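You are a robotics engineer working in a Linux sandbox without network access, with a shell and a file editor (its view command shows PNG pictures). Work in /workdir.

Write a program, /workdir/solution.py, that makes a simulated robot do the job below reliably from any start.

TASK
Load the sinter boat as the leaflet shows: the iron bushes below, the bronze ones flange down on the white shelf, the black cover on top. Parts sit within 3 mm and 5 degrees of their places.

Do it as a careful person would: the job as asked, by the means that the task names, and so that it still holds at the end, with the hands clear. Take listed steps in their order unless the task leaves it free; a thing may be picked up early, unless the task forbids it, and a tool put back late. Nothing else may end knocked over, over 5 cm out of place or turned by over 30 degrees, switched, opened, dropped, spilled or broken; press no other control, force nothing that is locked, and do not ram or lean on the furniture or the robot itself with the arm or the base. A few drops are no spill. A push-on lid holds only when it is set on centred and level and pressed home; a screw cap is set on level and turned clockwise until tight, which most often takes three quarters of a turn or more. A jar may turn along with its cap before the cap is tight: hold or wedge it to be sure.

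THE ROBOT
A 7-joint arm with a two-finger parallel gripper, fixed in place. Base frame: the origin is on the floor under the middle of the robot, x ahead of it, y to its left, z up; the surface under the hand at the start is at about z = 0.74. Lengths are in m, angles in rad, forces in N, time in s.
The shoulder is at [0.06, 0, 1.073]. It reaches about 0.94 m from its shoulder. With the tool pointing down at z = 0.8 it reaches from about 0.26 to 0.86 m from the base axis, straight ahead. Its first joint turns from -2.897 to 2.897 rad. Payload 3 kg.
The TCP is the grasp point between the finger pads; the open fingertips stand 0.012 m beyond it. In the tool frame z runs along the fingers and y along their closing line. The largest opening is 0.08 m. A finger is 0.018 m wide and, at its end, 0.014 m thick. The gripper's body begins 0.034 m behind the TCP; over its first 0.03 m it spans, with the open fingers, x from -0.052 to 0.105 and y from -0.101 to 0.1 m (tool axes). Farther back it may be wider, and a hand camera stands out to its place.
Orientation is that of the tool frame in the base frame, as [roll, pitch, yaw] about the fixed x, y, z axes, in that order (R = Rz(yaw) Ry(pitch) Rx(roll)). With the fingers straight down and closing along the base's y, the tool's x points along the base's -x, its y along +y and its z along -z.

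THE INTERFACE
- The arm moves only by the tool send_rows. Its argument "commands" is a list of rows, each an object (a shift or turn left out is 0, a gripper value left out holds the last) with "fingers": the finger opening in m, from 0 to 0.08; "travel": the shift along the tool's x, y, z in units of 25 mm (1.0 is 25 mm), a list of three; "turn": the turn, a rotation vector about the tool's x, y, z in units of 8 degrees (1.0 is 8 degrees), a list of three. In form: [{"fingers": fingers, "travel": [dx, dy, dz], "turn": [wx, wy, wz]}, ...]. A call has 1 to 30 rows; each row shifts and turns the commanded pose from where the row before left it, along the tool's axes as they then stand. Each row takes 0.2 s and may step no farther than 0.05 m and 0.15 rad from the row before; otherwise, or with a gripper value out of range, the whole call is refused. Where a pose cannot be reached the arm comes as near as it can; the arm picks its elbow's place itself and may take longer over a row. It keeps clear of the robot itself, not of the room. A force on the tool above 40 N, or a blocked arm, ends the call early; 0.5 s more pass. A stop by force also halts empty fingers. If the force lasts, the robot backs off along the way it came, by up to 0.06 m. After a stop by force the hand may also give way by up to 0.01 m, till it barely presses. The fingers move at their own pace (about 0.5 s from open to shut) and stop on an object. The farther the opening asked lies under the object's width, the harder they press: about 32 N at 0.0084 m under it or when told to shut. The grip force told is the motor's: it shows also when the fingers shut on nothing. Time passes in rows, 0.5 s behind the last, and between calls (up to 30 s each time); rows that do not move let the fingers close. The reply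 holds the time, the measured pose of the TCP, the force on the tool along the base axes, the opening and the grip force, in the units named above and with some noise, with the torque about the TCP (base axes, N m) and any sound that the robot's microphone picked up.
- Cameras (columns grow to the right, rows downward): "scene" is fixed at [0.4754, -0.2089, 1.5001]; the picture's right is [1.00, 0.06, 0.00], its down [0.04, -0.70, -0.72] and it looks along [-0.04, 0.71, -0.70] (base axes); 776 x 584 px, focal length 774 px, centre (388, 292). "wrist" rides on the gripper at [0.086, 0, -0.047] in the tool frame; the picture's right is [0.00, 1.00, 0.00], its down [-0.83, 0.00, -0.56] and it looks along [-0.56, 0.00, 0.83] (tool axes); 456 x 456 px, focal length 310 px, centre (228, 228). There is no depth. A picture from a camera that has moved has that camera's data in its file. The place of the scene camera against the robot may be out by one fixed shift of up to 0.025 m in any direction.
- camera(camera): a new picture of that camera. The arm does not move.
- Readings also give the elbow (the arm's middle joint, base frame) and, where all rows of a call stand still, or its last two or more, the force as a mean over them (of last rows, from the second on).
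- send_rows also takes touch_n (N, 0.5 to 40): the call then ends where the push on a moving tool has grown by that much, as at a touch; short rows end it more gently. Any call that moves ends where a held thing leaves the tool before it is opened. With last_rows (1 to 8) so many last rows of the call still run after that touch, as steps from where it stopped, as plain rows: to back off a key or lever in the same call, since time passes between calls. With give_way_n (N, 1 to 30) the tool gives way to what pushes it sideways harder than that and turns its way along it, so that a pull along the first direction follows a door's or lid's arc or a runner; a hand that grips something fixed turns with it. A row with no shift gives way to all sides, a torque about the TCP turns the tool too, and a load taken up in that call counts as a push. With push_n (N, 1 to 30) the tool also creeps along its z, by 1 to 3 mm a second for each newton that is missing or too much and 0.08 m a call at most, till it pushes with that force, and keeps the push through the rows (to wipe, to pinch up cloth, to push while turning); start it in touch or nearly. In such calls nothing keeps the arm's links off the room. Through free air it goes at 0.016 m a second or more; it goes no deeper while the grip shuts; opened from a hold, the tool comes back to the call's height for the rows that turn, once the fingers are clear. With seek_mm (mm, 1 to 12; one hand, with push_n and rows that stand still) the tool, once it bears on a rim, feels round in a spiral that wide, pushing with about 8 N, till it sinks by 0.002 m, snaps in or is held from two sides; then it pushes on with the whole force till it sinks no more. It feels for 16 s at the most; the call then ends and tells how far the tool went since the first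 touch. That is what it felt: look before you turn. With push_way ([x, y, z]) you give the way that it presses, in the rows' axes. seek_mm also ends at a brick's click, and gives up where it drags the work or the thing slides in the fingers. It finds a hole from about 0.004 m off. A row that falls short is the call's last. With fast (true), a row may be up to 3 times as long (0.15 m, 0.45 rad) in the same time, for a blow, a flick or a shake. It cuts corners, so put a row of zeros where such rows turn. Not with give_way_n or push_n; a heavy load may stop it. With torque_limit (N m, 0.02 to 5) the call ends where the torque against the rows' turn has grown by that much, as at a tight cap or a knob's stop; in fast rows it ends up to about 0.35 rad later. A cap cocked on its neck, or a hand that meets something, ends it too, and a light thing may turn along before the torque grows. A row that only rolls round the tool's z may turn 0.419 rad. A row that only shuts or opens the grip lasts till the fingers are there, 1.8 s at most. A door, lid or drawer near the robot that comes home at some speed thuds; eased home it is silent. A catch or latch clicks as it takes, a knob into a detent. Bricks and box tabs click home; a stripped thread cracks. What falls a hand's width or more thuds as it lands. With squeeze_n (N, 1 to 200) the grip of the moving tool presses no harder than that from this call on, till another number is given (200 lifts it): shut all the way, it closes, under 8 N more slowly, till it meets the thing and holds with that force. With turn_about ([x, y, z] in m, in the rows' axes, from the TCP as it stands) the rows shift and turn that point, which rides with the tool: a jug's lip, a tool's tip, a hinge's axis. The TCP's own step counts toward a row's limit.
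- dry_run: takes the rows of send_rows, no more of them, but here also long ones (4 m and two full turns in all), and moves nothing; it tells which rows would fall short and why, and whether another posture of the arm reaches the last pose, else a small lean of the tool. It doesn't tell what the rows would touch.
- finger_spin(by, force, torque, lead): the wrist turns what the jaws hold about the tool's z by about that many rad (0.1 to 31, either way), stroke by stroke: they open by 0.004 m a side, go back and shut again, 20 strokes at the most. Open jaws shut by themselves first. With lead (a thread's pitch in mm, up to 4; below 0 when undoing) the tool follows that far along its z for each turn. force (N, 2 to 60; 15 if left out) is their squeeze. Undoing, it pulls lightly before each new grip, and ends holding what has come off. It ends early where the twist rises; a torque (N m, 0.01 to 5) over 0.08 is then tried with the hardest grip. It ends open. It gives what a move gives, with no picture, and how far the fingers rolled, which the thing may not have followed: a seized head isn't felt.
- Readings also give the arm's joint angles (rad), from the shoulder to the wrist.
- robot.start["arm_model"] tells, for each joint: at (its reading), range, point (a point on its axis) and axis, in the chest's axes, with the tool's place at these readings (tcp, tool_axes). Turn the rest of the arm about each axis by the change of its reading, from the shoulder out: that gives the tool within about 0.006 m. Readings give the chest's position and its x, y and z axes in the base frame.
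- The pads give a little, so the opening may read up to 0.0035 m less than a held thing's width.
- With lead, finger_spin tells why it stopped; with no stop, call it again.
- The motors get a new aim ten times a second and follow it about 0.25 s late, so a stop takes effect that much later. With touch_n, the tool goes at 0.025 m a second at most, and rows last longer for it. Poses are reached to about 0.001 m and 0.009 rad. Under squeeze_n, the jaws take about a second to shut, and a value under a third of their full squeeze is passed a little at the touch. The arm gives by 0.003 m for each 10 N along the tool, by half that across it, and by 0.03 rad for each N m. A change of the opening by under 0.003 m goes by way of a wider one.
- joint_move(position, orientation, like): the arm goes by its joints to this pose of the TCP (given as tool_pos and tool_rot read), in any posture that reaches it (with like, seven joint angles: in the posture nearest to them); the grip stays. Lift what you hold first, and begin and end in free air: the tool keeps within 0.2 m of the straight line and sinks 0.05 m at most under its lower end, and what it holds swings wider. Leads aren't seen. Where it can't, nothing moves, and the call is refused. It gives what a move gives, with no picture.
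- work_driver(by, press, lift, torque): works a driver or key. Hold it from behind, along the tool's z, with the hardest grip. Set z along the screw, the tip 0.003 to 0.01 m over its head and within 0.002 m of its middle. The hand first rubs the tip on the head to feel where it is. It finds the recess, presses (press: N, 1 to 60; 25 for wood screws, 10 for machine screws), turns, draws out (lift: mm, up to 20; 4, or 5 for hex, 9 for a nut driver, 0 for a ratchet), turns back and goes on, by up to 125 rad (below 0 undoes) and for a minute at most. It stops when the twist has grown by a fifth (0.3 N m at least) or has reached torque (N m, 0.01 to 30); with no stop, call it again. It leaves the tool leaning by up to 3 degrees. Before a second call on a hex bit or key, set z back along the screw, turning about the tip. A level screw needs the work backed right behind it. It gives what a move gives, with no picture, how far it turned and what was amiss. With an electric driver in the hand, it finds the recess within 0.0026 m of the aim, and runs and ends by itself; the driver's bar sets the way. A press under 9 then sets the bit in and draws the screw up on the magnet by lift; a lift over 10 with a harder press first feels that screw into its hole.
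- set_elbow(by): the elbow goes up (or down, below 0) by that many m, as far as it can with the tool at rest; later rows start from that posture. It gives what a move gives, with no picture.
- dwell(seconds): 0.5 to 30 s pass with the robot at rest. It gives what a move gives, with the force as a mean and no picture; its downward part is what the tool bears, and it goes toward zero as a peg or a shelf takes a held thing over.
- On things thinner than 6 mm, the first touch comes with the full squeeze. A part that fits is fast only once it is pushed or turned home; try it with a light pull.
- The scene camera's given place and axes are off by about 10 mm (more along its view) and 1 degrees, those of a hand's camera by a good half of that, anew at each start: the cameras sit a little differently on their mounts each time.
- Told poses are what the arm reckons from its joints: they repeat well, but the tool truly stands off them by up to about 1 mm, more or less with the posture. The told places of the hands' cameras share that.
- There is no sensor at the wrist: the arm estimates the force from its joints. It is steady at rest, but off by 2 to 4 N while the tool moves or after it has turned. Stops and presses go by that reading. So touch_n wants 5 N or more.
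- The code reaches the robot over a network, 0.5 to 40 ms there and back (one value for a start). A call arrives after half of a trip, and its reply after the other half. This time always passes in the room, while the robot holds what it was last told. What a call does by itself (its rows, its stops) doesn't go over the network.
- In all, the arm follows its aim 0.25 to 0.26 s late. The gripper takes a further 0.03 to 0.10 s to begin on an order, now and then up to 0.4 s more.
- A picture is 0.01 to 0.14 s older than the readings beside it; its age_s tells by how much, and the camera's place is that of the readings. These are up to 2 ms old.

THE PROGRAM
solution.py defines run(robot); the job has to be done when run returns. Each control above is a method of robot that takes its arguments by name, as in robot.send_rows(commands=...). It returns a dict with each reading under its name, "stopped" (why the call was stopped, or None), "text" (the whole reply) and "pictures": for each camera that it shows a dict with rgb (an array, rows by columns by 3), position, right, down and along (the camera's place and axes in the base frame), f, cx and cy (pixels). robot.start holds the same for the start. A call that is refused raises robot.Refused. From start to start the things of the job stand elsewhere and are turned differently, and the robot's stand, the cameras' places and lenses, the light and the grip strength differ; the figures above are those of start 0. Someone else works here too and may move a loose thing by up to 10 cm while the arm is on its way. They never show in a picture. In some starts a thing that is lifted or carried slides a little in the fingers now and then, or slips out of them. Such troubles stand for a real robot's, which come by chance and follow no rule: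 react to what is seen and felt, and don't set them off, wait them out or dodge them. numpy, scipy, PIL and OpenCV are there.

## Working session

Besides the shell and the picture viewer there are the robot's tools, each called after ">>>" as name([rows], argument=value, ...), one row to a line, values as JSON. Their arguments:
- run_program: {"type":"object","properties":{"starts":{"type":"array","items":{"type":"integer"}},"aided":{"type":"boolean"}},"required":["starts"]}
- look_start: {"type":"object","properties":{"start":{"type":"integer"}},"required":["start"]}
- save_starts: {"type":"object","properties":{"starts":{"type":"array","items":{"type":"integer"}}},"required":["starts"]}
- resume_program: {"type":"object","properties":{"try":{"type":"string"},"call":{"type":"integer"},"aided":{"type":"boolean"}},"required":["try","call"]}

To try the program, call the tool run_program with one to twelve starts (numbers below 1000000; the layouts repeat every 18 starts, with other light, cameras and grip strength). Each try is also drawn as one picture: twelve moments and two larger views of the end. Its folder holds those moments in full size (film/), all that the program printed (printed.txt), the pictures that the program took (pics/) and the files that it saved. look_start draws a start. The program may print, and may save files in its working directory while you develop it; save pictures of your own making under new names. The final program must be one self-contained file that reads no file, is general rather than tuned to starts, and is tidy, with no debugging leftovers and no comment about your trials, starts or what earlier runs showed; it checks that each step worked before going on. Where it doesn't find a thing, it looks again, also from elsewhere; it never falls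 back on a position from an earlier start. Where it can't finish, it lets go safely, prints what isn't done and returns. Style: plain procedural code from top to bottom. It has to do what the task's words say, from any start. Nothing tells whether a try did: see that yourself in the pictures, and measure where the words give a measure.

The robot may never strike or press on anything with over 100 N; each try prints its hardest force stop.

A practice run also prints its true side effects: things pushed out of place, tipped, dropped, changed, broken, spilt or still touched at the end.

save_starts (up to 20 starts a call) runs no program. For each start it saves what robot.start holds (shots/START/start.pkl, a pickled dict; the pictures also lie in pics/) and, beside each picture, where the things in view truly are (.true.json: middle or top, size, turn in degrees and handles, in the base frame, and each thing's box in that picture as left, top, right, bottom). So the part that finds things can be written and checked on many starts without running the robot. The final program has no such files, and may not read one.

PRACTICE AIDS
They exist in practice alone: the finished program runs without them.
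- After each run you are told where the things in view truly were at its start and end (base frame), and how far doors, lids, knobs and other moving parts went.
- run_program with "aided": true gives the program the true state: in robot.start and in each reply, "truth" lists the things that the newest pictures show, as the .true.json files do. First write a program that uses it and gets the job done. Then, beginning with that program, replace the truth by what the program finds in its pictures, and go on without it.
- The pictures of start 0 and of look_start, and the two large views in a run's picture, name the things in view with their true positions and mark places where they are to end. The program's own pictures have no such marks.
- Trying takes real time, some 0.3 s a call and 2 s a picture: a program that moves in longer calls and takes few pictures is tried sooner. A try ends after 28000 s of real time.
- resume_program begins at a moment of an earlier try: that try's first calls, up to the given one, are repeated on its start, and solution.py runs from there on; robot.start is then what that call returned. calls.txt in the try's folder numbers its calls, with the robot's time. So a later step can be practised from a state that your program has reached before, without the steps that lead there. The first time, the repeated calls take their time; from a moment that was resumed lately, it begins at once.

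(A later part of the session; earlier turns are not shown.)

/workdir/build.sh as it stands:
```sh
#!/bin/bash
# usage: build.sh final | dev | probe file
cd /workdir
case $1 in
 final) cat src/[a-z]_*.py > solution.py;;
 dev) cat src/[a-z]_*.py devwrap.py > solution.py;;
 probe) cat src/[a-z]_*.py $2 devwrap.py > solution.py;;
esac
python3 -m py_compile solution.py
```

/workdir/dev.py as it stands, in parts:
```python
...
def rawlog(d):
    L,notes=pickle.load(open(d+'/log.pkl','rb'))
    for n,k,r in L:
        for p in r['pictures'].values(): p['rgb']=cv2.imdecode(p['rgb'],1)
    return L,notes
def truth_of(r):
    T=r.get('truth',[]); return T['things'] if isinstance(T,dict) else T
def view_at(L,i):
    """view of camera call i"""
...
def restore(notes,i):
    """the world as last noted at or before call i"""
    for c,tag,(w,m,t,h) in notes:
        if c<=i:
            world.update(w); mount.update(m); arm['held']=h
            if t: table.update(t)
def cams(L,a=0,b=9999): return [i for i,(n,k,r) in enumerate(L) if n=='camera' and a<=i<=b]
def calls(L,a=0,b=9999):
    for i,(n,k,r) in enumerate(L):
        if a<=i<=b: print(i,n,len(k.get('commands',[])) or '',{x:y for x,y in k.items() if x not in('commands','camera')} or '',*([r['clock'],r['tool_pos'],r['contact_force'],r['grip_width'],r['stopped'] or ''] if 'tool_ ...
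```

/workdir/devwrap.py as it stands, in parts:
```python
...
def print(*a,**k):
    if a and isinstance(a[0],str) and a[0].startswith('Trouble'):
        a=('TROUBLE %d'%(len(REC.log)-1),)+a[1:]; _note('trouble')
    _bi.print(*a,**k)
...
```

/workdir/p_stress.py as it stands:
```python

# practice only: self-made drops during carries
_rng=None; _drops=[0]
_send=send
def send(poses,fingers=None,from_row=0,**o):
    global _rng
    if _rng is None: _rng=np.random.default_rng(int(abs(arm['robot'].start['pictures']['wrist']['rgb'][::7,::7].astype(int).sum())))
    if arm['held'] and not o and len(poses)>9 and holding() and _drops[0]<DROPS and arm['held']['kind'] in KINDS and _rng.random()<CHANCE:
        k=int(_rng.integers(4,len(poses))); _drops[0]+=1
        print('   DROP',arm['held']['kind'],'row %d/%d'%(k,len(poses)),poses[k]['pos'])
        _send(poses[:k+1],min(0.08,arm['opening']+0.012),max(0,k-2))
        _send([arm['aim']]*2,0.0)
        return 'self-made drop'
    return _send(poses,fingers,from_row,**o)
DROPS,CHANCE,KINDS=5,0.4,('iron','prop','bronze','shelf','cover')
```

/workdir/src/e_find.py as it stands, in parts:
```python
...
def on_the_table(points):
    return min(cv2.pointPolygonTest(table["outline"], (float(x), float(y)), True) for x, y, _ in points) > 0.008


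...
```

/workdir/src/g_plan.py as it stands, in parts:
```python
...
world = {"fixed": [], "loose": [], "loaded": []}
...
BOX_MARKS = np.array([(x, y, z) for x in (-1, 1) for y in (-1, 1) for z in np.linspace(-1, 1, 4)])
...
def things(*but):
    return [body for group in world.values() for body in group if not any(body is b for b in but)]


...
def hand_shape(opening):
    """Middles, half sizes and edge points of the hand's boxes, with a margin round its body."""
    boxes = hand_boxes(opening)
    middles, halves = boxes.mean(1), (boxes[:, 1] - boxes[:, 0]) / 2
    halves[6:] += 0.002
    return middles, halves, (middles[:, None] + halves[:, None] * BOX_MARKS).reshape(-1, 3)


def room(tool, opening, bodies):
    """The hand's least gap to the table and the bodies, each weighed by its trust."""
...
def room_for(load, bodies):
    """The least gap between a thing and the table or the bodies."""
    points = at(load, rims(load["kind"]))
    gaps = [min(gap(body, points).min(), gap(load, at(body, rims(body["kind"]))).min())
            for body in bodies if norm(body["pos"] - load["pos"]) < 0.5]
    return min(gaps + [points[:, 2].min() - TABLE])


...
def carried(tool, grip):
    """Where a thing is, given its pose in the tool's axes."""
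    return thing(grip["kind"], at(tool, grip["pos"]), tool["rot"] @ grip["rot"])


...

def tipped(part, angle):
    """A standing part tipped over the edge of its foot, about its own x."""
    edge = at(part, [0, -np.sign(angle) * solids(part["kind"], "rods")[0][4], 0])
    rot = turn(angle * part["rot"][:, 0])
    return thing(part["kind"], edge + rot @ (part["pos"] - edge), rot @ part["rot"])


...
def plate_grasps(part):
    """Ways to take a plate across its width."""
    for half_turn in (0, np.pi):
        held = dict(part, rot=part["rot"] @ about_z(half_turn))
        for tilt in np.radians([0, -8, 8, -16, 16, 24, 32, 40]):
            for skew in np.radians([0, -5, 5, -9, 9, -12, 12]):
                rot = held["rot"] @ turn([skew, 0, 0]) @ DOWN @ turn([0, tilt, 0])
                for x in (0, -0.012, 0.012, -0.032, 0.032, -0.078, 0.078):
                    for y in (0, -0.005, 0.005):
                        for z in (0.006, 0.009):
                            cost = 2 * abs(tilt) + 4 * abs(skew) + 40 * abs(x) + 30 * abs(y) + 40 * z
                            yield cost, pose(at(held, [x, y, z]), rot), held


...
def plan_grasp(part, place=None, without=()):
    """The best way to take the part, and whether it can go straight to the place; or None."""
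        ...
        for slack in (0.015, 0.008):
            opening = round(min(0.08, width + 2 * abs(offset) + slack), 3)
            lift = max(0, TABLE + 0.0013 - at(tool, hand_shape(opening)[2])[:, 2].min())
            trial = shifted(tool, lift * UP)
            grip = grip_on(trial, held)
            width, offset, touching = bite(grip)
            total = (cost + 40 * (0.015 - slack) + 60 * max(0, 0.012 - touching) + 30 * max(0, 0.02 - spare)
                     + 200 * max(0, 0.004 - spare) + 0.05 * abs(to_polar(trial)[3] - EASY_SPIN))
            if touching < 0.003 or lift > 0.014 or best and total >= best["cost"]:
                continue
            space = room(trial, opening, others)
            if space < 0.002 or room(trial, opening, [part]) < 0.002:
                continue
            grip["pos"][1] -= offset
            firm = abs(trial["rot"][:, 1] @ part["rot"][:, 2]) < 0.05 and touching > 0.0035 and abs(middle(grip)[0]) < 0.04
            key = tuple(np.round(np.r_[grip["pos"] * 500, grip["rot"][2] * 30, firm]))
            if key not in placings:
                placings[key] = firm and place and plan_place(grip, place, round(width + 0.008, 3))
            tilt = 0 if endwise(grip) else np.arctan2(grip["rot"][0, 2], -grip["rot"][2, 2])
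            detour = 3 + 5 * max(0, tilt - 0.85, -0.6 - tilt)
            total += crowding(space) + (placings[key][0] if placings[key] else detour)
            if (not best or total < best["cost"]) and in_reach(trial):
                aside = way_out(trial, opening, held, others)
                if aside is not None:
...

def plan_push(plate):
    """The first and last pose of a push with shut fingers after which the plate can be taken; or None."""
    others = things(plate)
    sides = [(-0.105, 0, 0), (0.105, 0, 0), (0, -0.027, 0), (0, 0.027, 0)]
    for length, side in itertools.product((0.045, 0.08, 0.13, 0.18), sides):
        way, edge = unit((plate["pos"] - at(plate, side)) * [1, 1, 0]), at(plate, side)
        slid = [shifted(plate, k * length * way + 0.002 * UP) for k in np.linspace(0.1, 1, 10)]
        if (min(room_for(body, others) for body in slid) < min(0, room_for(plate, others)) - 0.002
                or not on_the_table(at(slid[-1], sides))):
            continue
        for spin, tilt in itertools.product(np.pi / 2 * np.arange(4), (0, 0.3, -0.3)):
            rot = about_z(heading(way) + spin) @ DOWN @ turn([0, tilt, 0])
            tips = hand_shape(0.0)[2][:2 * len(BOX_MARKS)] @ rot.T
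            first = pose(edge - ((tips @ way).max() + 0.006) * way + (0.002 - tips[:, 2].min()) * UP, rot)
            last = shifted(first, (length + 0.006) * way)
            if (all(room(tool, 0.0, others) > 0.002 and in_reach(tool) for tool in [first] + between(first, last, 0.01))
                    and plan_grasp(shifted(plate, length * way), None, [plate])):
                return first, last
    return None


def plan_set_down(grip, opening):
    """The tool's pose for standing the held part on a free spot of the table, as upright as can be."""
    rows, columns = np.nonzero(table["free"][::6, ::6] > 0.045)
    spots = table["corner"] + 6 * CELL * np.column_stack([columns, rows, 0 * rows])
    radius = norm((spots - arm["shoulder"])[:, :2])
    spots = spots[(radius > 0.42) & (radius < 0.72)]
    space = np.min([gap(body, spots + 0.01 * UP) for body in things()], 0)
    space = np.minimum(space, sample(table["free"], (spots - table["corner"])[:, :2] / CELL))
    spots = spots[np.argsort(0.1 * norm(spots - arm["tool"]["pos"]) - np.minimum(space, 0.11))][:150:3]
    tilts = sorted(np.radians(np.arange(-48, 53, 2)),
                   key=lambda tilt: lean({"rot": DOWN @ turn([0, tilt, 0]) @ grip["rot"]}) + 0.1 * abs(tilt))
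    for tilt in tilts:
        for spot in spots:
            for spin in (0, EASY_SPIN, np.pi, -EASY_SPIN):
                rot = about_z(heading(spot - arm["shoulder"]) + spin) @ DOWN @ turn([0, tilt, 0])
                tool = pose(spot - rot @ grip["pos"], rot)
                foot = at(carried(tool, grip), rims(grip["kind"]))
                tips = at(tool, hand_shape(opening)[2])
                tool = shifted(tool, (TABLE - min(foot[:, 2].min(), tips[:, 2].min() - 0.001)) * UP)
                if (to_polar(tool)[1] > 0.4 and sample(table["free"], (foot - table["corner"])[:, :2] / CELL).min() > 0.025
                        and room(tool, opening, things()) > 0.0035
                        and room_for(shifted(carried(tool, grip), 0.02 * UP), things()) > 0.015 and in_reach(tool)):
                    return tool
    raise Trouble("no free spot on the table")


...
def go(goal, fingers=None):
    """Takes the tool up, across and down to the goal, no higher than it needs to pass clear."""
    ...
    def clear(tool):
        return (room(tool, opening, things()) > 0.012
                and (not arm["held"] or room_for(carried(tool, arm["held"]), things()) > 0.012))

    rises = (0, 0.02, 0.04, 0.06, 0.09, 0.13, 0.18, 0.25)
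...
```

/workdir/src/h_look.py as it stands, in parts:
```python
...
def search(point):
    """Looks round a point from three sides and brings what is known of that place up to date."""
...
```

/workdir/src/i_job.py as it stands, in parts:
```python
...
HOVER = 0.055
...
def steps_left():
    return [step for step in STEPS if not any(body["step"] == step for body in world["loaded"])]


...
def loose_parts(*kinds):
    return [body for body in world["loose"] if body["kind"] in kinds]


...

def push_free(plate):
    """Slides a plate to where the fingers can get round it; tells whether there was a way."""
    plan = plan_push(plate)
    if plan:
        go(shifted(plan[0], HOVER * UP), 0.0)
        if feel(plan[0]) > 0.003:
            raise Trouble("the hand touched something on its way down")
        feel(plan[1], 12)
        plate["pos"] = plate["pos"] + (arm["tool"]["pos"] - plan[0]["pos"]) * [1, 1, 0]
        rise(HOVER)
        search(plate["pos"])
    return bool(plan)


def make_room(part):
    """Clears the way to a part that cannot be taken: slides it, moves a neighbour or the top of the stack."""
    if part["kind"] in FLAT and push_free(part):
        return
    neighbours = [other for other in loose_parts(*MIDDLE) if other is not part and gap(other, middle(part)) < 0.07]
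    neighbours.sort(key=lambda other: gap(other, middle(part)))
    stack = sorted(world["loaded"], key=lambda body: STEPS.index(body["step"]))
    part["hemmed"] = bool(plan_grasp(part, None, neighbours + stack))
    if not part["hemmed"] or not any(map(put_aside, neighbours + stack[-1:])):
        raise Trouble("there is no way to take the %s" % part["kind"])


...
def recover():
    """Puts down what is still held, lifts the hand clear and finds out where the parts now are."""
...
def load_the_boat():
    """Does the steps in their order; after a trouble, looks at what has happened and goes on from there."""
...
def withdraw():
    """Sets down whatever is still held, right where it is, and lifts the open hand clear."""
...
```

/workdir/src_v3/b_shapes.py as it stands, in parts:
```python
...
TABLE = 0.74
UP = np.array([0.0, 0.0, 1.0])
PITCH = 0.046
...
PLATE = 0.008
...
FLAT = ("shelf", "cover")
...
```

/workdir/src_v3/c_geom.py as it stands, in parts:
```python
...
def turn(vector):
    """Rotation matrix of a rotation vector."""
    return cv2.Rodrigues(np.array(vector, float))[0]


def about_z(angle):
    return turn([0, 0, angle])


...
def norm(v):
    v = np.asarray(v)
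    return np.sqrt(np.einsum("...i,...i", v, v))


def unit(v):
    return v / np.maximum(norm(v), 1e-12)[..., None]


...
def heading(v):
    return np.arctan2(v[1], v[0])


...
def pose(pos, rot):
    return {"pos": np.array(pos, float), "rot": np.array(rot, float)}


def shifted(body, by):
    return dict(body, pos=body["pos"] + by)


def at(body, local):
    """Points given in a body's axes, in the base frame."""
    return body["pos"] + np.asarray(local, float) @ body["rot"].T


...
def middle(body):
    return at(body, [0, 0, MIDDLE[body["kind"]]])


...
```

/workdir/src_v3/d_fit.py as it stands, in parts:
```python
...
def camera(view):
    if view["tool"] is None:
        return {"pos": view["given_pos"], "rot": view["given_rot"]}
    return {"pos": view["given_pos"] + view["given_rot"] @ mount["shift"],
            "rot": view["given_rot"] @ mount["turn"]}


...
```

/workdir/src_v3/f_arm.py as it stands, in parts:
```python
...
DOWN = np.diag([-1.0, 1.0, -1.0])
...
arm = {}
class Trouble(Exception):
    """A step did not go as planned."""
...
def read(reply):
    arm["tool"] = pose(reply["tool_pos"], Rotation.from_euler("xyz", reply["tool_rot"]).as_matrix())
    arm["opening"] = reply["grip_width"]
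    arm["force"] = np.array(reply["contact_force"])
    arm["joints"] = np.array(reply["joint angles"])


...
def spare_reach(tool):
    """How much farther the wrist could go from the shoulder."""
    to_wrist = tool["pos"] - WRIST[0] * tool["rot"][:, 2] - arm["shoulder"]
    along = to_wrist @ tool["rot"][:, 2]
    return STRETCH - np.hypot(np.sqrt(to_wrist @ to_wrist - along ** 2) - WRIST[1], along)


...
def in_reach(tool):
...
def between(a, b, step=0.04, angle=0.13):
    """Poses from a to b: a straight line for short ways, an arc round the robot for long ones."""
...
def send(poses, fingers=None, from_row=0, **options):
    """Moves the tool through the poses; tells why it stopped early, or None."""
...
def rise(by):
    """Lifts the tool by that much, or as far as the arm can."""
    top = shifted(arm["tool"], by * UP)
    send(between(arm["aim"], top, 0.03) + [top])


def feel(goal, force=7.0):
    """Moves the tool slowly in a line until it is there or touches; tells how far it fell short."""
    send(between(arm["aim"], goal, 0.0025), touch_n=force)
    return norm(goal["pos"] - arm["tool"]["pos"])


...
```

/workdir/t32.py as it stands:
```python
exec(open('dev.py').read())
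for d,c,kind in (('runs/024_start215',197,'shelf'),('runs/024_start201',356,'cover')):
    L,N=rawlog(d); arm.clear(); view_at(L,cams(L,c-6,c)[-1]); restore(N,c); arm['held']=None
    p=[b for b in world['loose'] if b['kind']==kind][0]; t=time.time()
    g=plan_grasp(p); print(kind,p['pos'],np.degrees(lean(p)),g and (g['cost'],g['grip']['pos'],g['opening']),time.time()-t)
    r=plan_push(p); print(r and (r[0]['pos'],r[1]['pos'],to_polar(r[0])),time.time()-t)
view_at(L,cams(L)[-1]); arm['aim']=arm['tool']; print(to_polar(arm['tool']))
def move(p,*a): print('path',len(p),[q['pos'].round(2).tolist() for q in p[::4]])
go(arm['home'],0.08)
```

>>> resume_program(try="runs/024_start201", call=315, aided=true)

```text
start 201: the program crashed; ended at 1601 s after 377 calls; force stops 0; side effects: none; picture: runs/027_start201/film.png
truly, at the start (base frame, m): long iron bush middle [0.821, 0.131, 0.754], turned -15.0 degrees; flanged bronze bush middle [0.777, 0.269, 0.756], turned -18.0 degrees; long iron bush middle [0.67, 0.451, 0.76], turned 66.0 degrees; flanged bronze bush middle [0.503, 0.154, 0.751], turned 161.0 degrees; long iron bush middle [0.83, 0.303, 0.754], turned -157.0 degrees; flanged bronze bush middle [0.712, 0.504, 0.754], turned 32.0 degrees; ceramic prop middle [0.774, -0.056, 0.77], turned -162.0 degrees; ceramic prop middle [0.554, -0.228, 0.77], turned -120.0 degrees; ceramic prop middle [0.463, -0.038, 0.77], turned 35.0 degrees; ceramic prop middle [0.658, -0.366, 0.77], turned 42.0 degrees; ceramic shelf middle [0.705, -0.227, 0.764], turned -72.0 degrees; graphite cover middle [0.791, -0.2, 0.758], turned -72.0 degrees
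truly, at the end (base frame, m): long iron bush middle [0.65, 0.112, 0.774], turned 66.0 degrees; flanged bronze bush middle [0.548, 0.111, 0.754], turned 109.0 degrees; long iron bush middle [0.65, 0.065, 0.774], turned 27.0 degrees; flanged bronze bush middle [0.546, 0.066, 0.754], turned -68.0 degrees; long iron bush middle [0.65, 0.019, 0.774], turned -88.0 degrees; flanged bronze bush middle [0.546, 0.019, 0.754], turned 93.0 degrees; ceramic prop middle [0.65, -0.023, 0.79], turned -133.0 degrees; ceramic prop middle [0.526, 0.147, 0.751], turned -84.0 degrees; ceramic prop middle [0.65, 0.153, 0.79], turned 125.0 degrees; ceramic prop middle [0.52, -0.022, 0.751], turned 91.0 degrees; ceramic shelf middle [0.556, 0.065, 0.76], turned -90.0 degrees; graphite cover middle [0.476, 0.29, 0.744], turned -145.0 degrees; sinter boat base middle [0.65, 0.065, 0.76], turned -90.0 degrees; plate rest middle [0.747, -0.214, 0.747], turned -72.0 degrees; bush carrier tray middle [0.692, 0.37, 0.743], turned -3.0 degrees
TROUBLE 99 the prop is not where it was
clock 1601 real 824 cpu 372 calls 378
Traceback (most recent call last):
  File "solution.py", line 1967, in run
    with contextlib.redirect_stdout(buf): _run2(robot)
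                                          ~~~~~^^^^^^^
  File "solution.py", line 1953, in run
    try: _run(REC)
         ~~~~^^^^^
  File "solution.py", line 1880, in run
    probe(robot)
    ~~~~~^^^^^^^
  File "solution.py", line 1884, in probe
    load_the_boat(); withdraw(); print('Done' if not steps_left() else 'Not done %d'%len(steps_left()))
    ~~~~~~~~~~~~~^^
  File "solution.py", line 1841, in load_the_boat
    load(steps_left()[0])
    ~~~~^^^^^^^^^^^^^^^^^
  File "solution.py", line 1804, in load
    part, plan = choose(step[0], place)
                 ~~~~~~^^^^^^^^^^^^^^^^
  File "solution.py", line 1570, in choose
    raise Hopeless("no %s was found" % kind)
<run_path>.Hopeless: no shelf was found
```

```bash
cd /workdir && cut -c1-150 runs/027_start201/out.txt | grep -v "seat\|seen" | head -14; python3 - <<'E'
exec(open('dev.py').read())
L,N=rawlog('runs/027_start201')
last=None
for i in cams(L,0,100):
    s=[(t['name'][-5:],t['centre'],t['yaw'],t['tilt']) for t in truth_of(L[i][2]) if t['name'] in('ceramic shelf','graphite cover')]
    if s!=last and len(s)==2: print(i,s); last=s
for i,(n,k,r) in enumerate(L[:100]):
    if k.get('touch_n'): print(i,k['touch_n'],r['tool_pos'],r['contact_force'],r['grip_width'],(r['stopped'] or '')[:20])
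E
```

```text
   missing []
#18 t708 prop (0.511 -0.042 0.751) lean 89 s0.77 | cost 3.2 spin 0.2 tilt -72 open 37/20.8
   missing []
#65 t821 cover (0.758 0.089 0.740) lean 0 s0.84 | cost 9.3 spin 1.3 tilt 40 open 62/53.5 DETOUR
   DOUBT #73
   closer #84 prop [0.612, -0.023, 0.77] 0.46>0.55
   closer #88 bronze [0.54, 0.02, 0.754] 0.40>0.00
   closer #92 bronze [0.539, 0.067, 0.756] 0.37>0.00
   missing ['shelf', 'prop', 'bronze']
TROUBLE 99 the prop is not where it was
   closer #112 prop [0.61, -0.021, 0.773] 0.42>0.48
   missing ['shelf', 'prop', 'bronze']
   closer #122 prop [0.525, -0.022, 0.751] 0.39>0.65
   missing ['shelf', 'prop', 'bronze']
4 [('shelf', [0.649, 0.065, 0.814], -90.0, 0), ('cover', [0.756, 0.047, 0.744], -93.0, 180)]
46 [('shelf', [0.649, 0.065, 0.814], -90.0, 0), ('cover', [0.758, 0.089, 0.744], -93.0, 180)]
73 [('shelf', [0.556, 0.065, 0.76], -90.0, 128), ('cover', [0.476, 0.29, 0.744], -145.0, 180)]
17 7.0 [0.5442, -0.0392, 0.7558] [1.3, 1.3, 2.5] 0.0373 
27 7.0 [0.6494, -0.0278, 0.845] [-2.9, -0.8, 0.2] 0.0208 stopped in row 7: th
42 7.0 [0.7488, -0.0791, 0.7543] [-0.4, 0.0, 1.7] 0.0 
43 12 [0.752, -0.029, 0.7536] [0.1, -0.7, -1.5] 0.0 
64 7.0 [0.7621, 0.1668, 0.7582] [-1.5, -0.7, -1.4] 0.062 
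68 6 [0.5385, 0.3342, 0.7597] [-0.3, -0.1, -2.7] 0.0534 stopped in row 14: t
```

```bash
cd /workdir && python3 - <<'E'
exec(open('dev.py').read())
L,N=rawlog('runs/027_start201'); calls(L,61,72)
C=cams(L,61,75); print(C)
for i in C: print(i,[(t['name'][-5:],t['centre'],t['tilt']) for t in truth_of(L[i][2]) if t['name'] in('ceramic shelf','graphite cover')])
view_at(L,C[0]); restore(N,65); print('held',arm['held']['pos'])
# the carried plate's gap to the stack along the commanded way
for c in (66,67):
    read([r for n,k,r in L[:c] if 'tool_pos' in r][-1]); T=arm['tool']; out=[]
    for row in L[c][1]['commands']:
        T=pose(at(T,0.025*np.array(row['travel'])),T['rot']@turn(np.radians(8)*np.array(row['turn'])))
        out.append('%s:%d/%d'%(T['pos'].round(2).tolist(),1000*room_for(carried(T,arm['held']),world['loaded']),1000*room(T,0.054,world['loaded'])))
    print(c,out[::2])
E
ls runs/027_start201/film
```

```text
61 send_rows 29  809.8 [0.762, 0.1665, 0.8115] [1.5, -0.9, 0.1] 0.062 
62 camera  
63 send_rows 7  814.7 [0.762, 0.1664, 0.8117] [2.1, -0.7, 0.0] 0.062 
64 send_rows 23 {'touch_n': 7.0} 819.9 [0.7621, 0.1668, 0.7582] [-1.5, -0.7, -1.4] 0.062 
65 send_rows 2  821.0 [0.7622, 0.1669, 0.7582] [0.1, -0.6, 3.0] 0.0535 
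66 send_rows 30  827.9 [0.5381, 0.3351, 0.9186] [-1.3, -0.7, -2.0] 0.0535 
67 send_rows 7  829.8 [0.5382, 0.3341, 0.7891] [-0.4, -0.2, 1.4] 0.0535 
68 send_rows 17 {'touch_n': 6} 833.1 [0.5385, 0.3342, 0.7597] [-0.3, -0.1, -2.7] 0.0534 stopped in row 14: the force on the tool changed by as much as was asked; the commanded pose now lies on the row's line, as far along as the tool got
69 send_rows 2  834.2 [0.5384, 0.3342, 0.7597] [-1.3, -0.6, -2.3] 0.0784 
70 send_rows 3  835.3 [0.5383, 0.334, 0.8153] [0.2, -0.5, -2.8] 0.0784 
71 send_rows 30  841.9 [0.6454, 0.0975, 0.9888] [0.0, 0.8, -2.5] 0.0784 
72 send_rows 3  843.0 [0.6461, 0.0971, 0.989] [-0.1, 0.8, -3.1] 0.0784 
[62, 73, 75]
62 [('shelf', [0.649, 0.065, 0.814], 0), ('cover', [0.758, 0.089, 0.744], 180)]
73 [('shelf', [0.556, 0.065, 0.76], 128), ('cover', [0.476, 0.29, 0.744], 180)]
75 [('shelf', [0.556, 0.065, 0.76], 128), ('cover', [0.476, 0.29, 0.744], 180)]
held [0.048  0.     0.0638]
66 ['[0.76, 0.17, 0.78]:22/8', '[0.76, 0.17, 0.83]:48/16', '[0.76, 0.17, 0.87]:64/43', '[0.76, 0.17, 0.92]:76/74', '[0.76, 0.17, 0.92]:76/74', '[0.74, 0.19, 0.92]:54/66', '[0.72, 0.21, 0.92]:33/69', '[0.7, 0.23, 0.92]:17/81', '[0.68, 0.25, 0.92]:15/92', '[0.66, 0.27, 0.92]:23/93', '[0.63, 0.28, 0.92]:58/99', '[0.61, 0.3, 0.92]:92/111', '[0.59, 0.31, 0.92]:125/116', '[0.56, 0.32, 0.92]:150/121', '[0.54, 0.33, 0.92]:159/128']
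67 ['[0.54, 0.33, 0.9]:138/119', '[0.54, 0.34, 0.85]:95/104', '[0.54, 0.34, 0.81]:52/92', '[0.54, 0.34, 0.79]:30/85']
00_0s.png
01_35s.png
02_95s.png
03_180s.png
04_256s.png
05_356s.png
06_496s.png
07_692s.png
08_907s.png
09_1171s.png
10_1368s.png
11_1601s.png
```

```bash
cd /workdir && python3 - <<'E'
def sub(p,a,b):
    s=open(p).read(); assert s.count(a)==1,(p,a,s.count(a)); open(p,'w').write(s.replace(a,b))
g='src/g_plan.py'
sub(g,'(0, -0.012, 0.012, -0.032, 0.032, -0.078, 0.078)','(0, -0.012, 0.012, -0.032, 0.032, -0.05, 0.05)')
sub(g,'''def tipped(part, angle):''','''def lever(tool, part):
    """How far a plate's middle lies to the side of the fingers, so that its weight may swing it."""
    return norm((middle(part) - tool["pos"])[:2]) if part["kind"] in FLAT else 0.0


def tipped(part, angle):''')
sub(g,'if touching < 0.003 or lift','if touching < 0.003 + 0.2 * lever(trial, part) or lift')
sub(g,'''            firm = abs(trial["rot"][:, 1] @ part["rot"][:, 2]) < 0.05 and touching > 0.0035 and abs(middle(grip)[0]) < 0.04
''','''            firm = abs(trial["rot"][:, 1] @ part["rot"][:, 2]) < 0.05 and touching > 0.0035 and lever(trial, part) < 0.04
''')
sub(g,'''        return (room(tool, opening, things()) > 0.012
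                and (not arm["held"] or room_for(carried(tool, arm["held"]), things()) > 0.012))
''','''        load = arm["held"] and carried(tool, arm["held"])
        return (room(tool, opening, things()) > 0.012
                and (not load or room_for(load, things()) > 0.012 + lever(tool, load)))
''')
E
python3 t32.py | cut -c1-200; cat > p_rec.py <<'E'

def probe(robot):
    try:
        arm['site']=arm['tool']['pos']; recover(); load_the_boat()
    except Hopeless as e: print('Giving up',e)
    withdraw(); print('Done' if not steps_left() else 'Not done %d'%len(steps_left()))
E
python3 mkresume.py runs/024_start201 315 p_rec.py
```

```text
shelf [ 0.7151 -0.3846  0.7536] 0.19271581129439092 None 3.284600019454956
(array([ 0.6772, -0.2702,  0.7675]), array([ 0.72  , -0.3993,  0.7675]), array([-0.4127,  0.6737,  0.7675, -0.8384,  0.    ,  0.    ])) 40.0915846824646
cover [0.7555 0.0471 0.74  ] 0.0006634464002824094 None 2.5218911170959473
None 29.158440828323364
[0.0665 0.7221 0.8791 3.1406 0.0038 0.248 ]
path 38 [[0.78, 0.05, 0.9], [0.76, 0.05, 0.96], [0.66, 0.04, 1.06], [0.64, -0.04, 1.06], [0.6, -0.12, 1.06], [0.56, -0.19, 1.06], [0.51, -0.25, 1.06], [0.45, -0.29, 1.06], [0.39, -0.33, 1.06], [0.34, 
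```

>>> resume_program(try="runs/024_start201", call=315, aided=true)

```text
start 201: the program ran to its end; ended at 1529 s after 247 calls; force stops 0; side effects: none; picture: runs/028_start201/film.png
truly, at the start (base frame, m): long iron bush middle [0.821, 0.131, 0.754], turned -15.0 degrees; flanged bronze bush middle [0.777, 0.269, 0.756], turned -18.0 degrees; long iron bush middle [0.67, 0.451, 0.76], turned 66.0 degrees; flanged bronze bush middle [0.503, 0.154, 0.751], turned 161.0 degrees; long iron bush middle [0.83, 0.303, 0.754], turned -157.0 degrees; flanged bronze bush middle [0.712, 0.504, 0.754], turned 32.0 degrees; ceramic prop middle [0.774, -0.056, 0.77], turned -162.0 degrees; ceramic prop middle [0.554, -0.228, 0.77], turned -120.0 degrees; ceramic prop middle [0.463, -0.038, 0.77], turned 35.0 degrees; ceramic prop middle [0.658, -0.366, 0.77], turned 42.0 degrees; ceramic shelf middle [0.705, -0.227, 0.764], turned -72.0 degrees; graphite cover middle [0.791, -0.2, 0.758], turned -72.0 degrees
truly, at the end (base frame, m): flanged bronze bush middle [0.65, 0.111, 0.823], turned 62.0 degrees; flanged bronze bush middle [0.649, 0.064, 0.823], turned -131.0 degrees; long iron bush middle [0.651, 0.019, 0.774], turned -88.0 degrees; flanged bronze bush middle [0.649, 0.019, 0.823], turned 79.0 degrees; ceramic prop middle [0.65, -0.024, 0.79], turned -157.0 degrees; ceramic prop middle [0.65, 0.153, 0.842], turned -96.0 degrees; ceramic prop middle [0.65, 0.153, 0.79], turned 40.0 degrees; ceramic prop middle [0.649, -0.024, 0.842], turned 135.0 degrees; ceramic shelf middle [0.649, 0.065, 0.814], turned -90.0 degrees; graphite cover middle [0.756, 0.047, 0.744], turned -93.0 degrees
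TROUBLE 40 there is no way to take the cover
TROUBLE 58 there is no way to take the cover
TROUBLE 76 there is no way to take the cover
TROUBLE 94 there is no way to take the cover
TROUBLE 112 there is no way to take the cover
TROUBLE 130 there is no way to take the cover
TROUBLE 148 there is no way to take the cover
TROUBLE 166 there is no way to take the cover
TROUBLE 184 there is no way to take the cover
TROUBLE 202 there is no way to take the cover
TROUBLE 220 there is no way to take the cover
TROUBLE 238 there is no way to take the cover
Not done 1
clock 1529 real 883 cpu 456 calls 248
```

```bash
cd /workdir && cat > p_drag.py <<'E'

def probe(robot):
    arm['site']=arm['tool']['pos']; recover()
    p=loose_parts('cover')[0]
    rot=DOWN.copy()
    for spin in (0,np.pi):
        rot=about_z(spin)@DOWN; t=pose(np.r_[middle(p)[:2],0.748+0.012],rot); print(spin,room(t,0,things(p)),in_reach(t))
    rot=about_z(np.pi)@DOWN; t=pose(np.r_[middle(p)[:2],0.748+0.012],rot)
    go(shifted(t,HOVER*UP),0.0)
    def tell(tag):
        r=robot.camera(camera='scene'); T=r['truth']; T=T['things'] if isinstance(T,dict) else T
        print('TROUBLE',tag,arm['tool']['pos'],arm['force'],[(x['centre'],x['yaw']) for x in T if x['name']=='graphite cover'])
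    feel(shifted(t,-0.005*UP),6); tell('touch')
    send(between(arm['aim'],shifted(arm['aim'],[0.02,0,0]),0.004),push_n=8); tell('8N')
    send(between(arm['aim'],shifted(arm['aim'],[0.02,0,0]),0.004),push_n=14); tell('14N')
    send(between(arm['aim'],shifted(arm['aim'],[0.0,0.03,0]),0.004),push_n=8); tell('8N y')
    rise(HOVER); tell('up')
E
python3 mkresume.py runs/024_start201 315 p_drag.py
```

```text
(no output)
```

>>> resume_program(try="runs/024_start201", call=315, aided=true)

```text
start 201: the program ran to its end; ended at 711 s after 21 calls; force stops 0; side effects: none; picture: runs/029_start201/film.png
truly, at the start (base frame, m): long iron bush middle [0.821, 0.131, 0.754], turned -15.0 degrees; flanged bronze bush middle [0.777, 0.269, 0.756], turned -18.0 degrees; long iron bush middle [0.67, 0.451, 0.76], turned 66.0 degrees; flanged bronze bush middle [0.503, 0.154, 0.751], turned 161.0 degrees; long iron bush middle [0.83, 0.303, 0.754], turned -157.0 degrees; flanged bronze bush middle [0.712, 0.504, 0.754], turned 32.0 degrees; ceramic prop middle [0.774, -0.056, 0.77], turned -162.0 degrees; ceramic prop middle [0.554, -0.228, 0.77], turned -120.0 degrees; ceramic prop middle [0.463, -0.038, 0.77], turned 35.0 degrees; ceramic prop middle [0.658, -0.366, 0.77], turned 42.0 degrees; ceramic shelf middle [0.705, -0.227, 0.764], turned -72.0 degrees; graphite cover middle [0.791, -0.2, 0.758], turned -72.0 degrees
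truly, at the end (base frame, m): 
TROUBLE touch [0.756 0.047 0.76 ] [-0.6 -0.4  1.5] [([0.756, 0.047, 0.744], -93.0)]
TROUBLE 8N [0.775 0.047 0.76 ] [-0.9  0.8  7.3] [([0.776, 0.047, 0.744], -93.0)]
TROUBLE 14N [0.796 0.047 0.76 ] [-1.5 -1.4 11.4] [([0.796, 0.047, 0.744], -93.0)]
TROUBLE 8N y [0.796 0.076 0.76 ] [-0.2 -3.   8.8] [([0.797, 0.076, 0.744], -93.0)]
TROUBLE up [0.795 0.075 0.811] [-0.4  1.2  1.4] []
clock 711 real 43 cpu 12 calls 22
```

```bash
cd /workdir && python3 - <<'E'
def sub(p,a,b):
    s=open(p).read(); assert s.count(a)==1,(p,a,s.count(a)); open(p,'w').write(s.replace(a,b))
g='src/g_plan.py'; j='src/i_job.py'
s=open(g).read(); a=s.index('def plan_push'); b=s.index('def plan_set_down')
s=s[:a]+'''def slide_starts(plate, side, way):
    """Poses from which shut fingers can push a plate's side or drag it by its top, each with its options."""
    for spin, tilt in itertools.product(np.pi / 2 * np.arange(4), (0, 0.3, -0.3)):
        rot = about_z(heading(way) + spin) @ DOWN @ turn([0, tilt, 0])
        tips = hand_shape(0.0)[2][:2 * len(BOX_MARKS)] @ rot.T
        over = (0.002 - tips[:, 2].min()) * UP
        yield pose(side - ((tips @ way).max() + 0.004) * way + over, rot), {"touch_n": 12}
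        if not tilt and middle(plate)[2] < TABLE + PLATE:
            yield pose(at(plate, [PITCH / 2, 0, PLATE]) + over, rot), {"push_n": 8}


def plan_slide(plate):
    """The start, the shift and the options of a slide after which the plate can be taken; or None."""
    others = things(plate)
    sides = at(plate, [(-0.105, 0, 0), (0.105, 0, 0), (0, -0.027, 0), (0, 0.027, 0)])
    for length, side in itertools.product((0.045, 0.06, 0.09, 0.13, 0.18), sides):
        way = unit((plate["pos"] - side) * [1, 1, 0])
        shifts = np.outer(np.linspace(0, length, 12), way)
        gaps = [room_for(shifted(plate, shift + 0.002 * UP), others) for shift in shifts]
        if min(gaps) < min(0, gaps[0]) - 0.002 or not on_the_table(sides + shifts[-1]):
            continue
        starts = [(first, options) for first, options in slide_starts(plate, side, way)
                  if room(first, 0.0, [plate]) > 0.001 and in_reach(first) and in_reach(shifted(first, shifts[-1]))
                  and all(room(shifted(first, shift), 0.0, others) > 0.002 for shift in shifts)]
        if starts and plan_grasp(shifted(plate, shifts[-1]), None, [plate]):
            return starts[0][0], shifts[-1], starts[0][1]
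    return None


'''+s[b:]
open(g,'w').write(s)
s=open(j).read(); a=s.index('def push_free'); b=s.index('def make_room')
s=s[:a]+'''def slide_free(plate):
    """Slides a plate to where the fingers can get round it; tells whether there was a way."""
    plan = plan_slide(plate)
    if plan:
        first, shift, options = plan
        go(shifted(first, HOVER * UP), 0.0)
        if feel(first) > 0.003:
            raise Trouble("the hand touched something on its way down")
        send([first] * 3 + between(first, shifted(first, shift), 0.004), **options)
        plate["pos"] = plate["pos"] + (arm["tool"]["pos"] - first["pos"]) * [1, 1, 0]
        rise(HOVER)
        search(plate["pos"])
    return bool(plan)


'''+s[b:]
s=s.replace('and push_free(part)','and slide_free(part)')
open(j,'w').write(s)
E
sed -i 's/r=plan_push(p); print(r and (r\[0\]\[.pos.\],r\[1\]\[.pos.\],to_polar(r\[0\]))/r=plan_slide(p); print(r and (r[0]["pos"],r[1],r[2],to_polar(r[0]))/' t32.py; python3 t32.py | cut -c1-200 | head -4
```

```text
shelf [ 0.7151 -0.3846  0.7536] 0.19271581129439092 None 2.319493532180786
(array([ 0.6778, -0.2721,  0.7675]), array([ 0.0283, -0.0854,  0.    ]), {'touch_n': 12}, array([-0.4149,  0.675 ,  0.7675, -0.8362,  0.    ,  0.    ])) 7.82626748085022
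cover [0.7555 0.0471 0.74  ] 0.0006634464002824094 None 1.7977564334869385
None 12.718903541564941
```

```bash
cd /workdir && cat > t34.py <<'E'
exec(open('dev.py').read())
L,N=rawlog('runs/024_start201'); c=356; view_at(L,cams(L,c-6,c)[-1]); restore(N,c); arm['held']=None
plate=[b for b in world['loose'] if b['kind']=='cover'][0]; others=things(plate)
print([(b['kind'],b['pos'].round(3).tolist()) for b in others if b['kind'] in('leaflet','tray','rest')])
sides = at(plate, [(-0.105, 0, 0), (0.105, 0, 0), (0, -0.027, 0), (0, 0.027, 0)])
for length, side in itertools.product((0.03,0.045, 0.06, 0.09), sides):
    way = unit((plate["pos"] - side) * [1, 1, 0]); shifts = np.outer(np.linspace(0, length, 12), way)
    gaps = [room_for(shifted(plate, shift + 0.002 * UP), others) for shift in shifts]
    if min(gaps)<-0.002: continue
    S=[(o,room(f,0,[plate])>0.001,in_reach(f),min(room(shifted(f,s),0,others) for s in shifts)) for f,o in slide_starts(plate,side,way)]
    ok=[list(s[0])[0] for s in S if s[1] and s[2] and s[3]>0.002]
    m=shifted(plate,shifts[-1]); t=pose(at(m,[0,0,0.013]),m['rot']@DOWN)
    print(length,way.round(1),on_the_table(sides+shifts[-1]),ok,[(b['kind'],round(1000*room(t,0.062,[b]),1)) for b in others if room(t,0.062,[b])<0.004],in_reach(t),spare_reach(t).round(3))
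E
python3 t34.py
```

```text
[('leaflet', [0.875, 0.091, 0.744]), ('tray', [0.691, 0.37, 0.74]), ('rest', [0.748, -0.213, 0.74])]
0.03 [0.1 1.  0. ] True ['touch_n', 'push_n', 'touch_n'] [('boat', np.float64(4.0)), ('fixture', np.float64(-6.0)), ('leaflet', np.float64(4.0)), ('tray', np.float64(4.0)), ('rest', np.float64(4.0)), ('iron', np.float64(-2.2)), ('iron', np.float64(-2.2)), ('iron', np.float64(4.0)), ('prop', np.float64(4.0)), ('prop', np.float64(4.0)), ('shelf', np.float64(-11.0)), ('bronze', np.float64(-9.7)), ('bronze', np.float64(-6.4)), ('bronze', np.float64(4.0)), ('prop', np.float64(4.0)), ('prop', np.float64(4.0))] True 0.095
0.03 [-0.1 -1.  -0. ] True ['touch_n', 'touch_n', 'push_n', 'touch_n'] [('boat', np.float64(4.0)), ('fixture', np.float64(-6.0)), ('leaflet', np.float64(4.0)), ('tray', np.float64(4.0)), ('rest', np.float64(4.0)), ('iron', np.float64(4.0)), ('iron', np.float64(4.0)), ('iron', np.float64(-2.2)), ('prop', np.float64(4.0)), ('prop', np.float64(4.0)), ('shelf', np.float64(-11.0)), ('bronze', np.float64(-5.0)), ('bronze', np.float64(4.0)), ('bronze', np.float64(-12.1)), ('prop', np.float64(4.0)), ('prop', np.float64(3.1))] True 0.103
0.03 [ 1.  -0.1  0. ] True ['push_n'] [('boat', np.float64(4.0)), ('fixture', np.float64(4.0)), ('leaflet', np.float64(2.3)), ('tray', np.float64(4.0)), ('rest', np.float64(4.0)), ('iron', np.float64(4.0)), ('iron', np.float64(4.0)), ('iron', np.float64(4.0)), ('prop', np.float64(4.0)), ('prop', np.float64(4.0)), ('shelf', np.float64(0.6)), ('bronze', np.float64(4.0)), ('bronze', np.float64(4.0)), ('bronze', np.float64(4.0)), ('prop', np.float64(4.0)), ('prop', np.float64(4.0))] True 0.07
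0.045 [0.1 1.  0. ] True ['touch_n', 'push_n', 'touch_n'] [('boat', np.float64(4.0)), ('fixture', np.float64(-5.7)), ('leaflet', np.float64(4.0)), ('tray', np.float64(4.0)), ('rest', np.float64(4.0)), ('iron', np.float64(-1.9)), ('iron', np.float64(-2.2)), ('iron', np.float64(4.0)), ('prop', np.float64(4.0)), ('prop', np.float64(4.0)), ('shelf', np.float64(-11.0)), ('bronze', np.float64(-6.3)), ('bronze', np.float64(-6.9)), ('bronze', np.float64(4.0)), ('prop', np.float64(4.0)), ('prop', np.float64(4.0))] True 0.093
0.045 [-0.1 -1.  -0. ] True ['touch_n', 'touch_n', 'push_n', 'touch_n'] [('boat', np.float64(4.0)), ('fixture', np.float64(-6.0)), ('leaflet', np.float64(4.0)), ('tray', np.float64(4.0)), ('rest', np.float64(4.0)), ('iron', np.float64(4.0)), ('iron', np.float64(4.0)), ('iron', np.float64(-2.2)), ('prop', np.float64(4.0)), ('prop', np.float64(-6.1)), ('shelf', np.float64(-11.0)), ('bronze', np.float64(4.0)), ('bronze', np.float64(4.0)), ('bronze', np.float64(-12.1)), ('prop', np.float64(4.0)), ('prop', np.float64(-9.1))] True 0.104
0.045 [ 1.  -0.1  0. ] True [] [('boat', np.float64(4.0)), ('fixture', np.float64(4.0)), ('leaflet', np.float64(-3.0)), ('tray', np.float64(4.0)), ('rest', np.float64(4.0)), ('iron', np.float64(4.0)), ('iron', np.float64(4.0)), ('iron', np.float64(4.0)), ('prop', np.float64(4.0)), ('prop', np.float64(4.0)), ('shelf', np.float64(4.0)), ('bronze', np.float64(4.0)), ('bronze', np.float64(4.0)), ('bronze', np.float64(4.0)), ('prop', np.float64(4.0)), ('prop', np.float64(4.0))] True 0.056
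0.06 [0.1 1.  0. ] True ['touch_n', 'push_n', 'touch_n'] [('boat', np.float64(4.0)), ('fixture', np.float64(-3.6)), ('leaflet', np.float64(4.0)), ('tray', np.float64(4.0)), ('rest', np.float64(4.0)), ('iron', np.float64(4.0)), ('iron', np.float64(-2.2)), ('iron', np.float64(4.0)), ('prop', np.float64(4.0)), ('prop', np.float64(4.0)), ('shelf', np.float64(-11.0)), ('bronze', np.float64(0.3)), ('bronze', np.float64(-6.9)), ('bronze', np.float64(4.0)), ('prop', np.float64(-2.0)), ('prop', np.float64(4.0))] True 0.09
0.06 [-0.1 -1.  -0. ] True ['touch_n', 'touch_n', 'push_n', 'touch_n'] [('boat', np.float64(4.0)), ('fixture', np.float64(-6.0)), ('leaflet', np.float64(4.0)), ('tray', np.float64(4.0)), ('rest', np.float64(4.0)), ('iron', np.float64(4.0)), ('iron', np.float64(4.0)), ('iron', np.float64(-2.2)), ('prop', np.float64(4.0)), ('prop', np.float64(-11.2)), ('shelf', np.float64(-11.0)), ('bronze', np.float64(4.0)), ('bronze', np.float64(4.0)), ('bronze', np.float64(-9.9)), ('prop', np.float64(4.0)), ('prop', np.float64(-15.2))] True 0.104
0.06 [ 1.  -0.1  0. ] True [] [('boat', np.float64(4.0)), ('fixture', np.float64(4.0)), ('leaflet', np.float64(-8.2)), ('tray', np.float64(4.0)), ('rest', np.float64(4.0)), ('iron', np.float64(4.0)), ('iron', np.float64(4.0)), ('iron', np.float64(4.0)), ('prop', np.float64(4.0)), ('prop', np.float64(4.0)), ('shelf', np.float64(4.0)), ('bronze', np.float64(4.0)), ('bronze', np.float64(4.0)), ('bronze', np.float64(4.0)), ('prop', np.float64(4.0)), ('prop', np.float64(4.0))] True 0.041
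0.09 [0.1 1.  0. ] True ['touch_n', 'push_n', 'touch_n'] [('boat', np.float64(4.0)), ('fixture', np.float64(-1.0)), ('leaflet', np.float64(4.0)), ('tray', np.float64(4.0)), ('rest', np.float64(4.0)), ('iron', np.float64(4.0)), ('iron', np.float64(-1.6)), ('iron', np.float64(4.0)), ('prop', np.float64(-2.5)), ('prop', np.float64(4.0)), ('shelf', np.float64(-11.0)), ('bronze', np.float64(4.0)), ('bronze', np.float64(-5.5)), ('bronze', np.float64(4.0)), ('prop', np.float64(-5.3)), ('prop', np.float64(4.0))] True 0.083
0.09 [ 1.  -0.1  0. ] True [] [('boat', np.float64(4.0)), ('fixture', np.float64(4.0)), ('leaflet', np.float64(-18.8)), ('tray', np.float64(4.0)), ('rest', np.float64(4.0)), ('iron', np.float64(4.0)), ('iron', np.float64(4.0)), ('iron', np.float64(4.0)), ('prop', np.float64(4.0)), ('prop', np.float64(4.0)), ('shelf', np.float64(4.0)), ('bronze', np.float64(4.0)), ('bronze', np.float64(4.0)), ('bronze', np.float64(4.0)), ('prop', np.float64(4.0)), ('prop', np.float64(4.0))] True 0.011
```

```bash
cd /workdir && sed -i 's/itertools.product((0.045, 0.06, 0.09, 0.13, 0.18), sides)/itertools.product((0.03, 0.045, 0.06, 0.09, 0.13, 0.18), sides)/' src/g_plan.py && python3 t32.py | cut -c1-200 | sed -n '2p;4p'; python3 mkresume.py runs/024_start201 315 p_rec.py
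```

```text
(array([ 0.6778, -0.2721,  0.7675]), array([ 0.0283, -0.0854,  0.    ]), {'touch_n': 12}, array([-0.4149,  0.675 ,  0.7675, -0.8362,  0.    ,  0.    ])) 9.940740823745728
(array([0.7568, 0.0701, 0.762 ]), array([ 0.03  , -0.0017,  0.    ]), {'push_n': 8}, array([0.1004, 0.7002, 0.762 , 2.9848, 0.    , 0.    ])) 8.547034502029419
```

>>> resume_program(try="runs/024_start201", call=315, aided=true)

```text
start 201: the program ran to its end; ended at 832 s after 74 calls; force stops 0; side effects: none; picture: runs/030_start201/film.png
truly, at the start (base frame, m): long iron bush middle [0.821, 0.131, 0.754], turned -15.0 degrees; flanged bronze bush middle [0.777, 0.269, 0.756], turned -18.0 degrees; long iron bush middle [0.67, 0.451, 0.76], turned 66.0 degrees; flanged bronze bush middle [0.503, 0.154, 0.751], turned 161.0 degrees; long iron bush middle [0.83, 0.303, 0.754], turned -157.0 degrees; flanged bronze bush middle [0.712, 0.504, 0.754], turned 32.0 degrees; ceramic prop middle [0.774, -0.056, 0.77], turned -162.0 degrees; ceramic prop middle [0.554, -0.228, 0.77], turned -120.0 degrees; ceramic prop middle [0.463, -0.038, 0.77], turned 35.0 degrees; ceramic prop middle [0.658, -0.366, 0.77], turned 42.0 degrees; ceramic shelf middle [0.705, -0.227, 0.764], turned -72.0 degrees; graphite cover middle [0.791, -0.2, 0.758], turned -72.0 degrees
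truly, at the end (base frame, m): flanged bronze bush middle [0.65, 0.111, 0.823], turned 62.0 degrees; flanged bronze bush middle [0.649, 0.064, 0.823], turned -131.0 degrees; long iron bush middle [0.651, 0.019, 0.774], turned -88.0 degrees; flanged bronze bush middle [0.649, 0.019, 0.823], turned 79.0 degrees; ceramic prop middle [0.65, -0.024, 0.79], turned -157.0 degrees; ceramic prop middle [0.65, 0.153, 0.842], turned -96.0 degrees; ceramic prop middle [0.65, 0.153, 0.79], turned 40.0 degrees; ceramic prop middle [0.65, -0.024, 0.842], turned 135.0 degrees; ceramic shelf middle [0.649, 0.065, 0.814], turned -90.0 degrees; graphite cover middle [0.651, 0.064, 0.86], turned -90.0 degrees
Done
clock 832 real 139 cpu 35 calls 75
```

```bash
cd /workdir && sed -i 's/^DROPS,CHANCE,KINDS=.*/DROPS,CHANCE,KINDS=4,0.27,("iron","prop","bronze","shelf","cover")/' p_stress.py && ./build.sh probe p_stress.py
```

```text
(no output)
```

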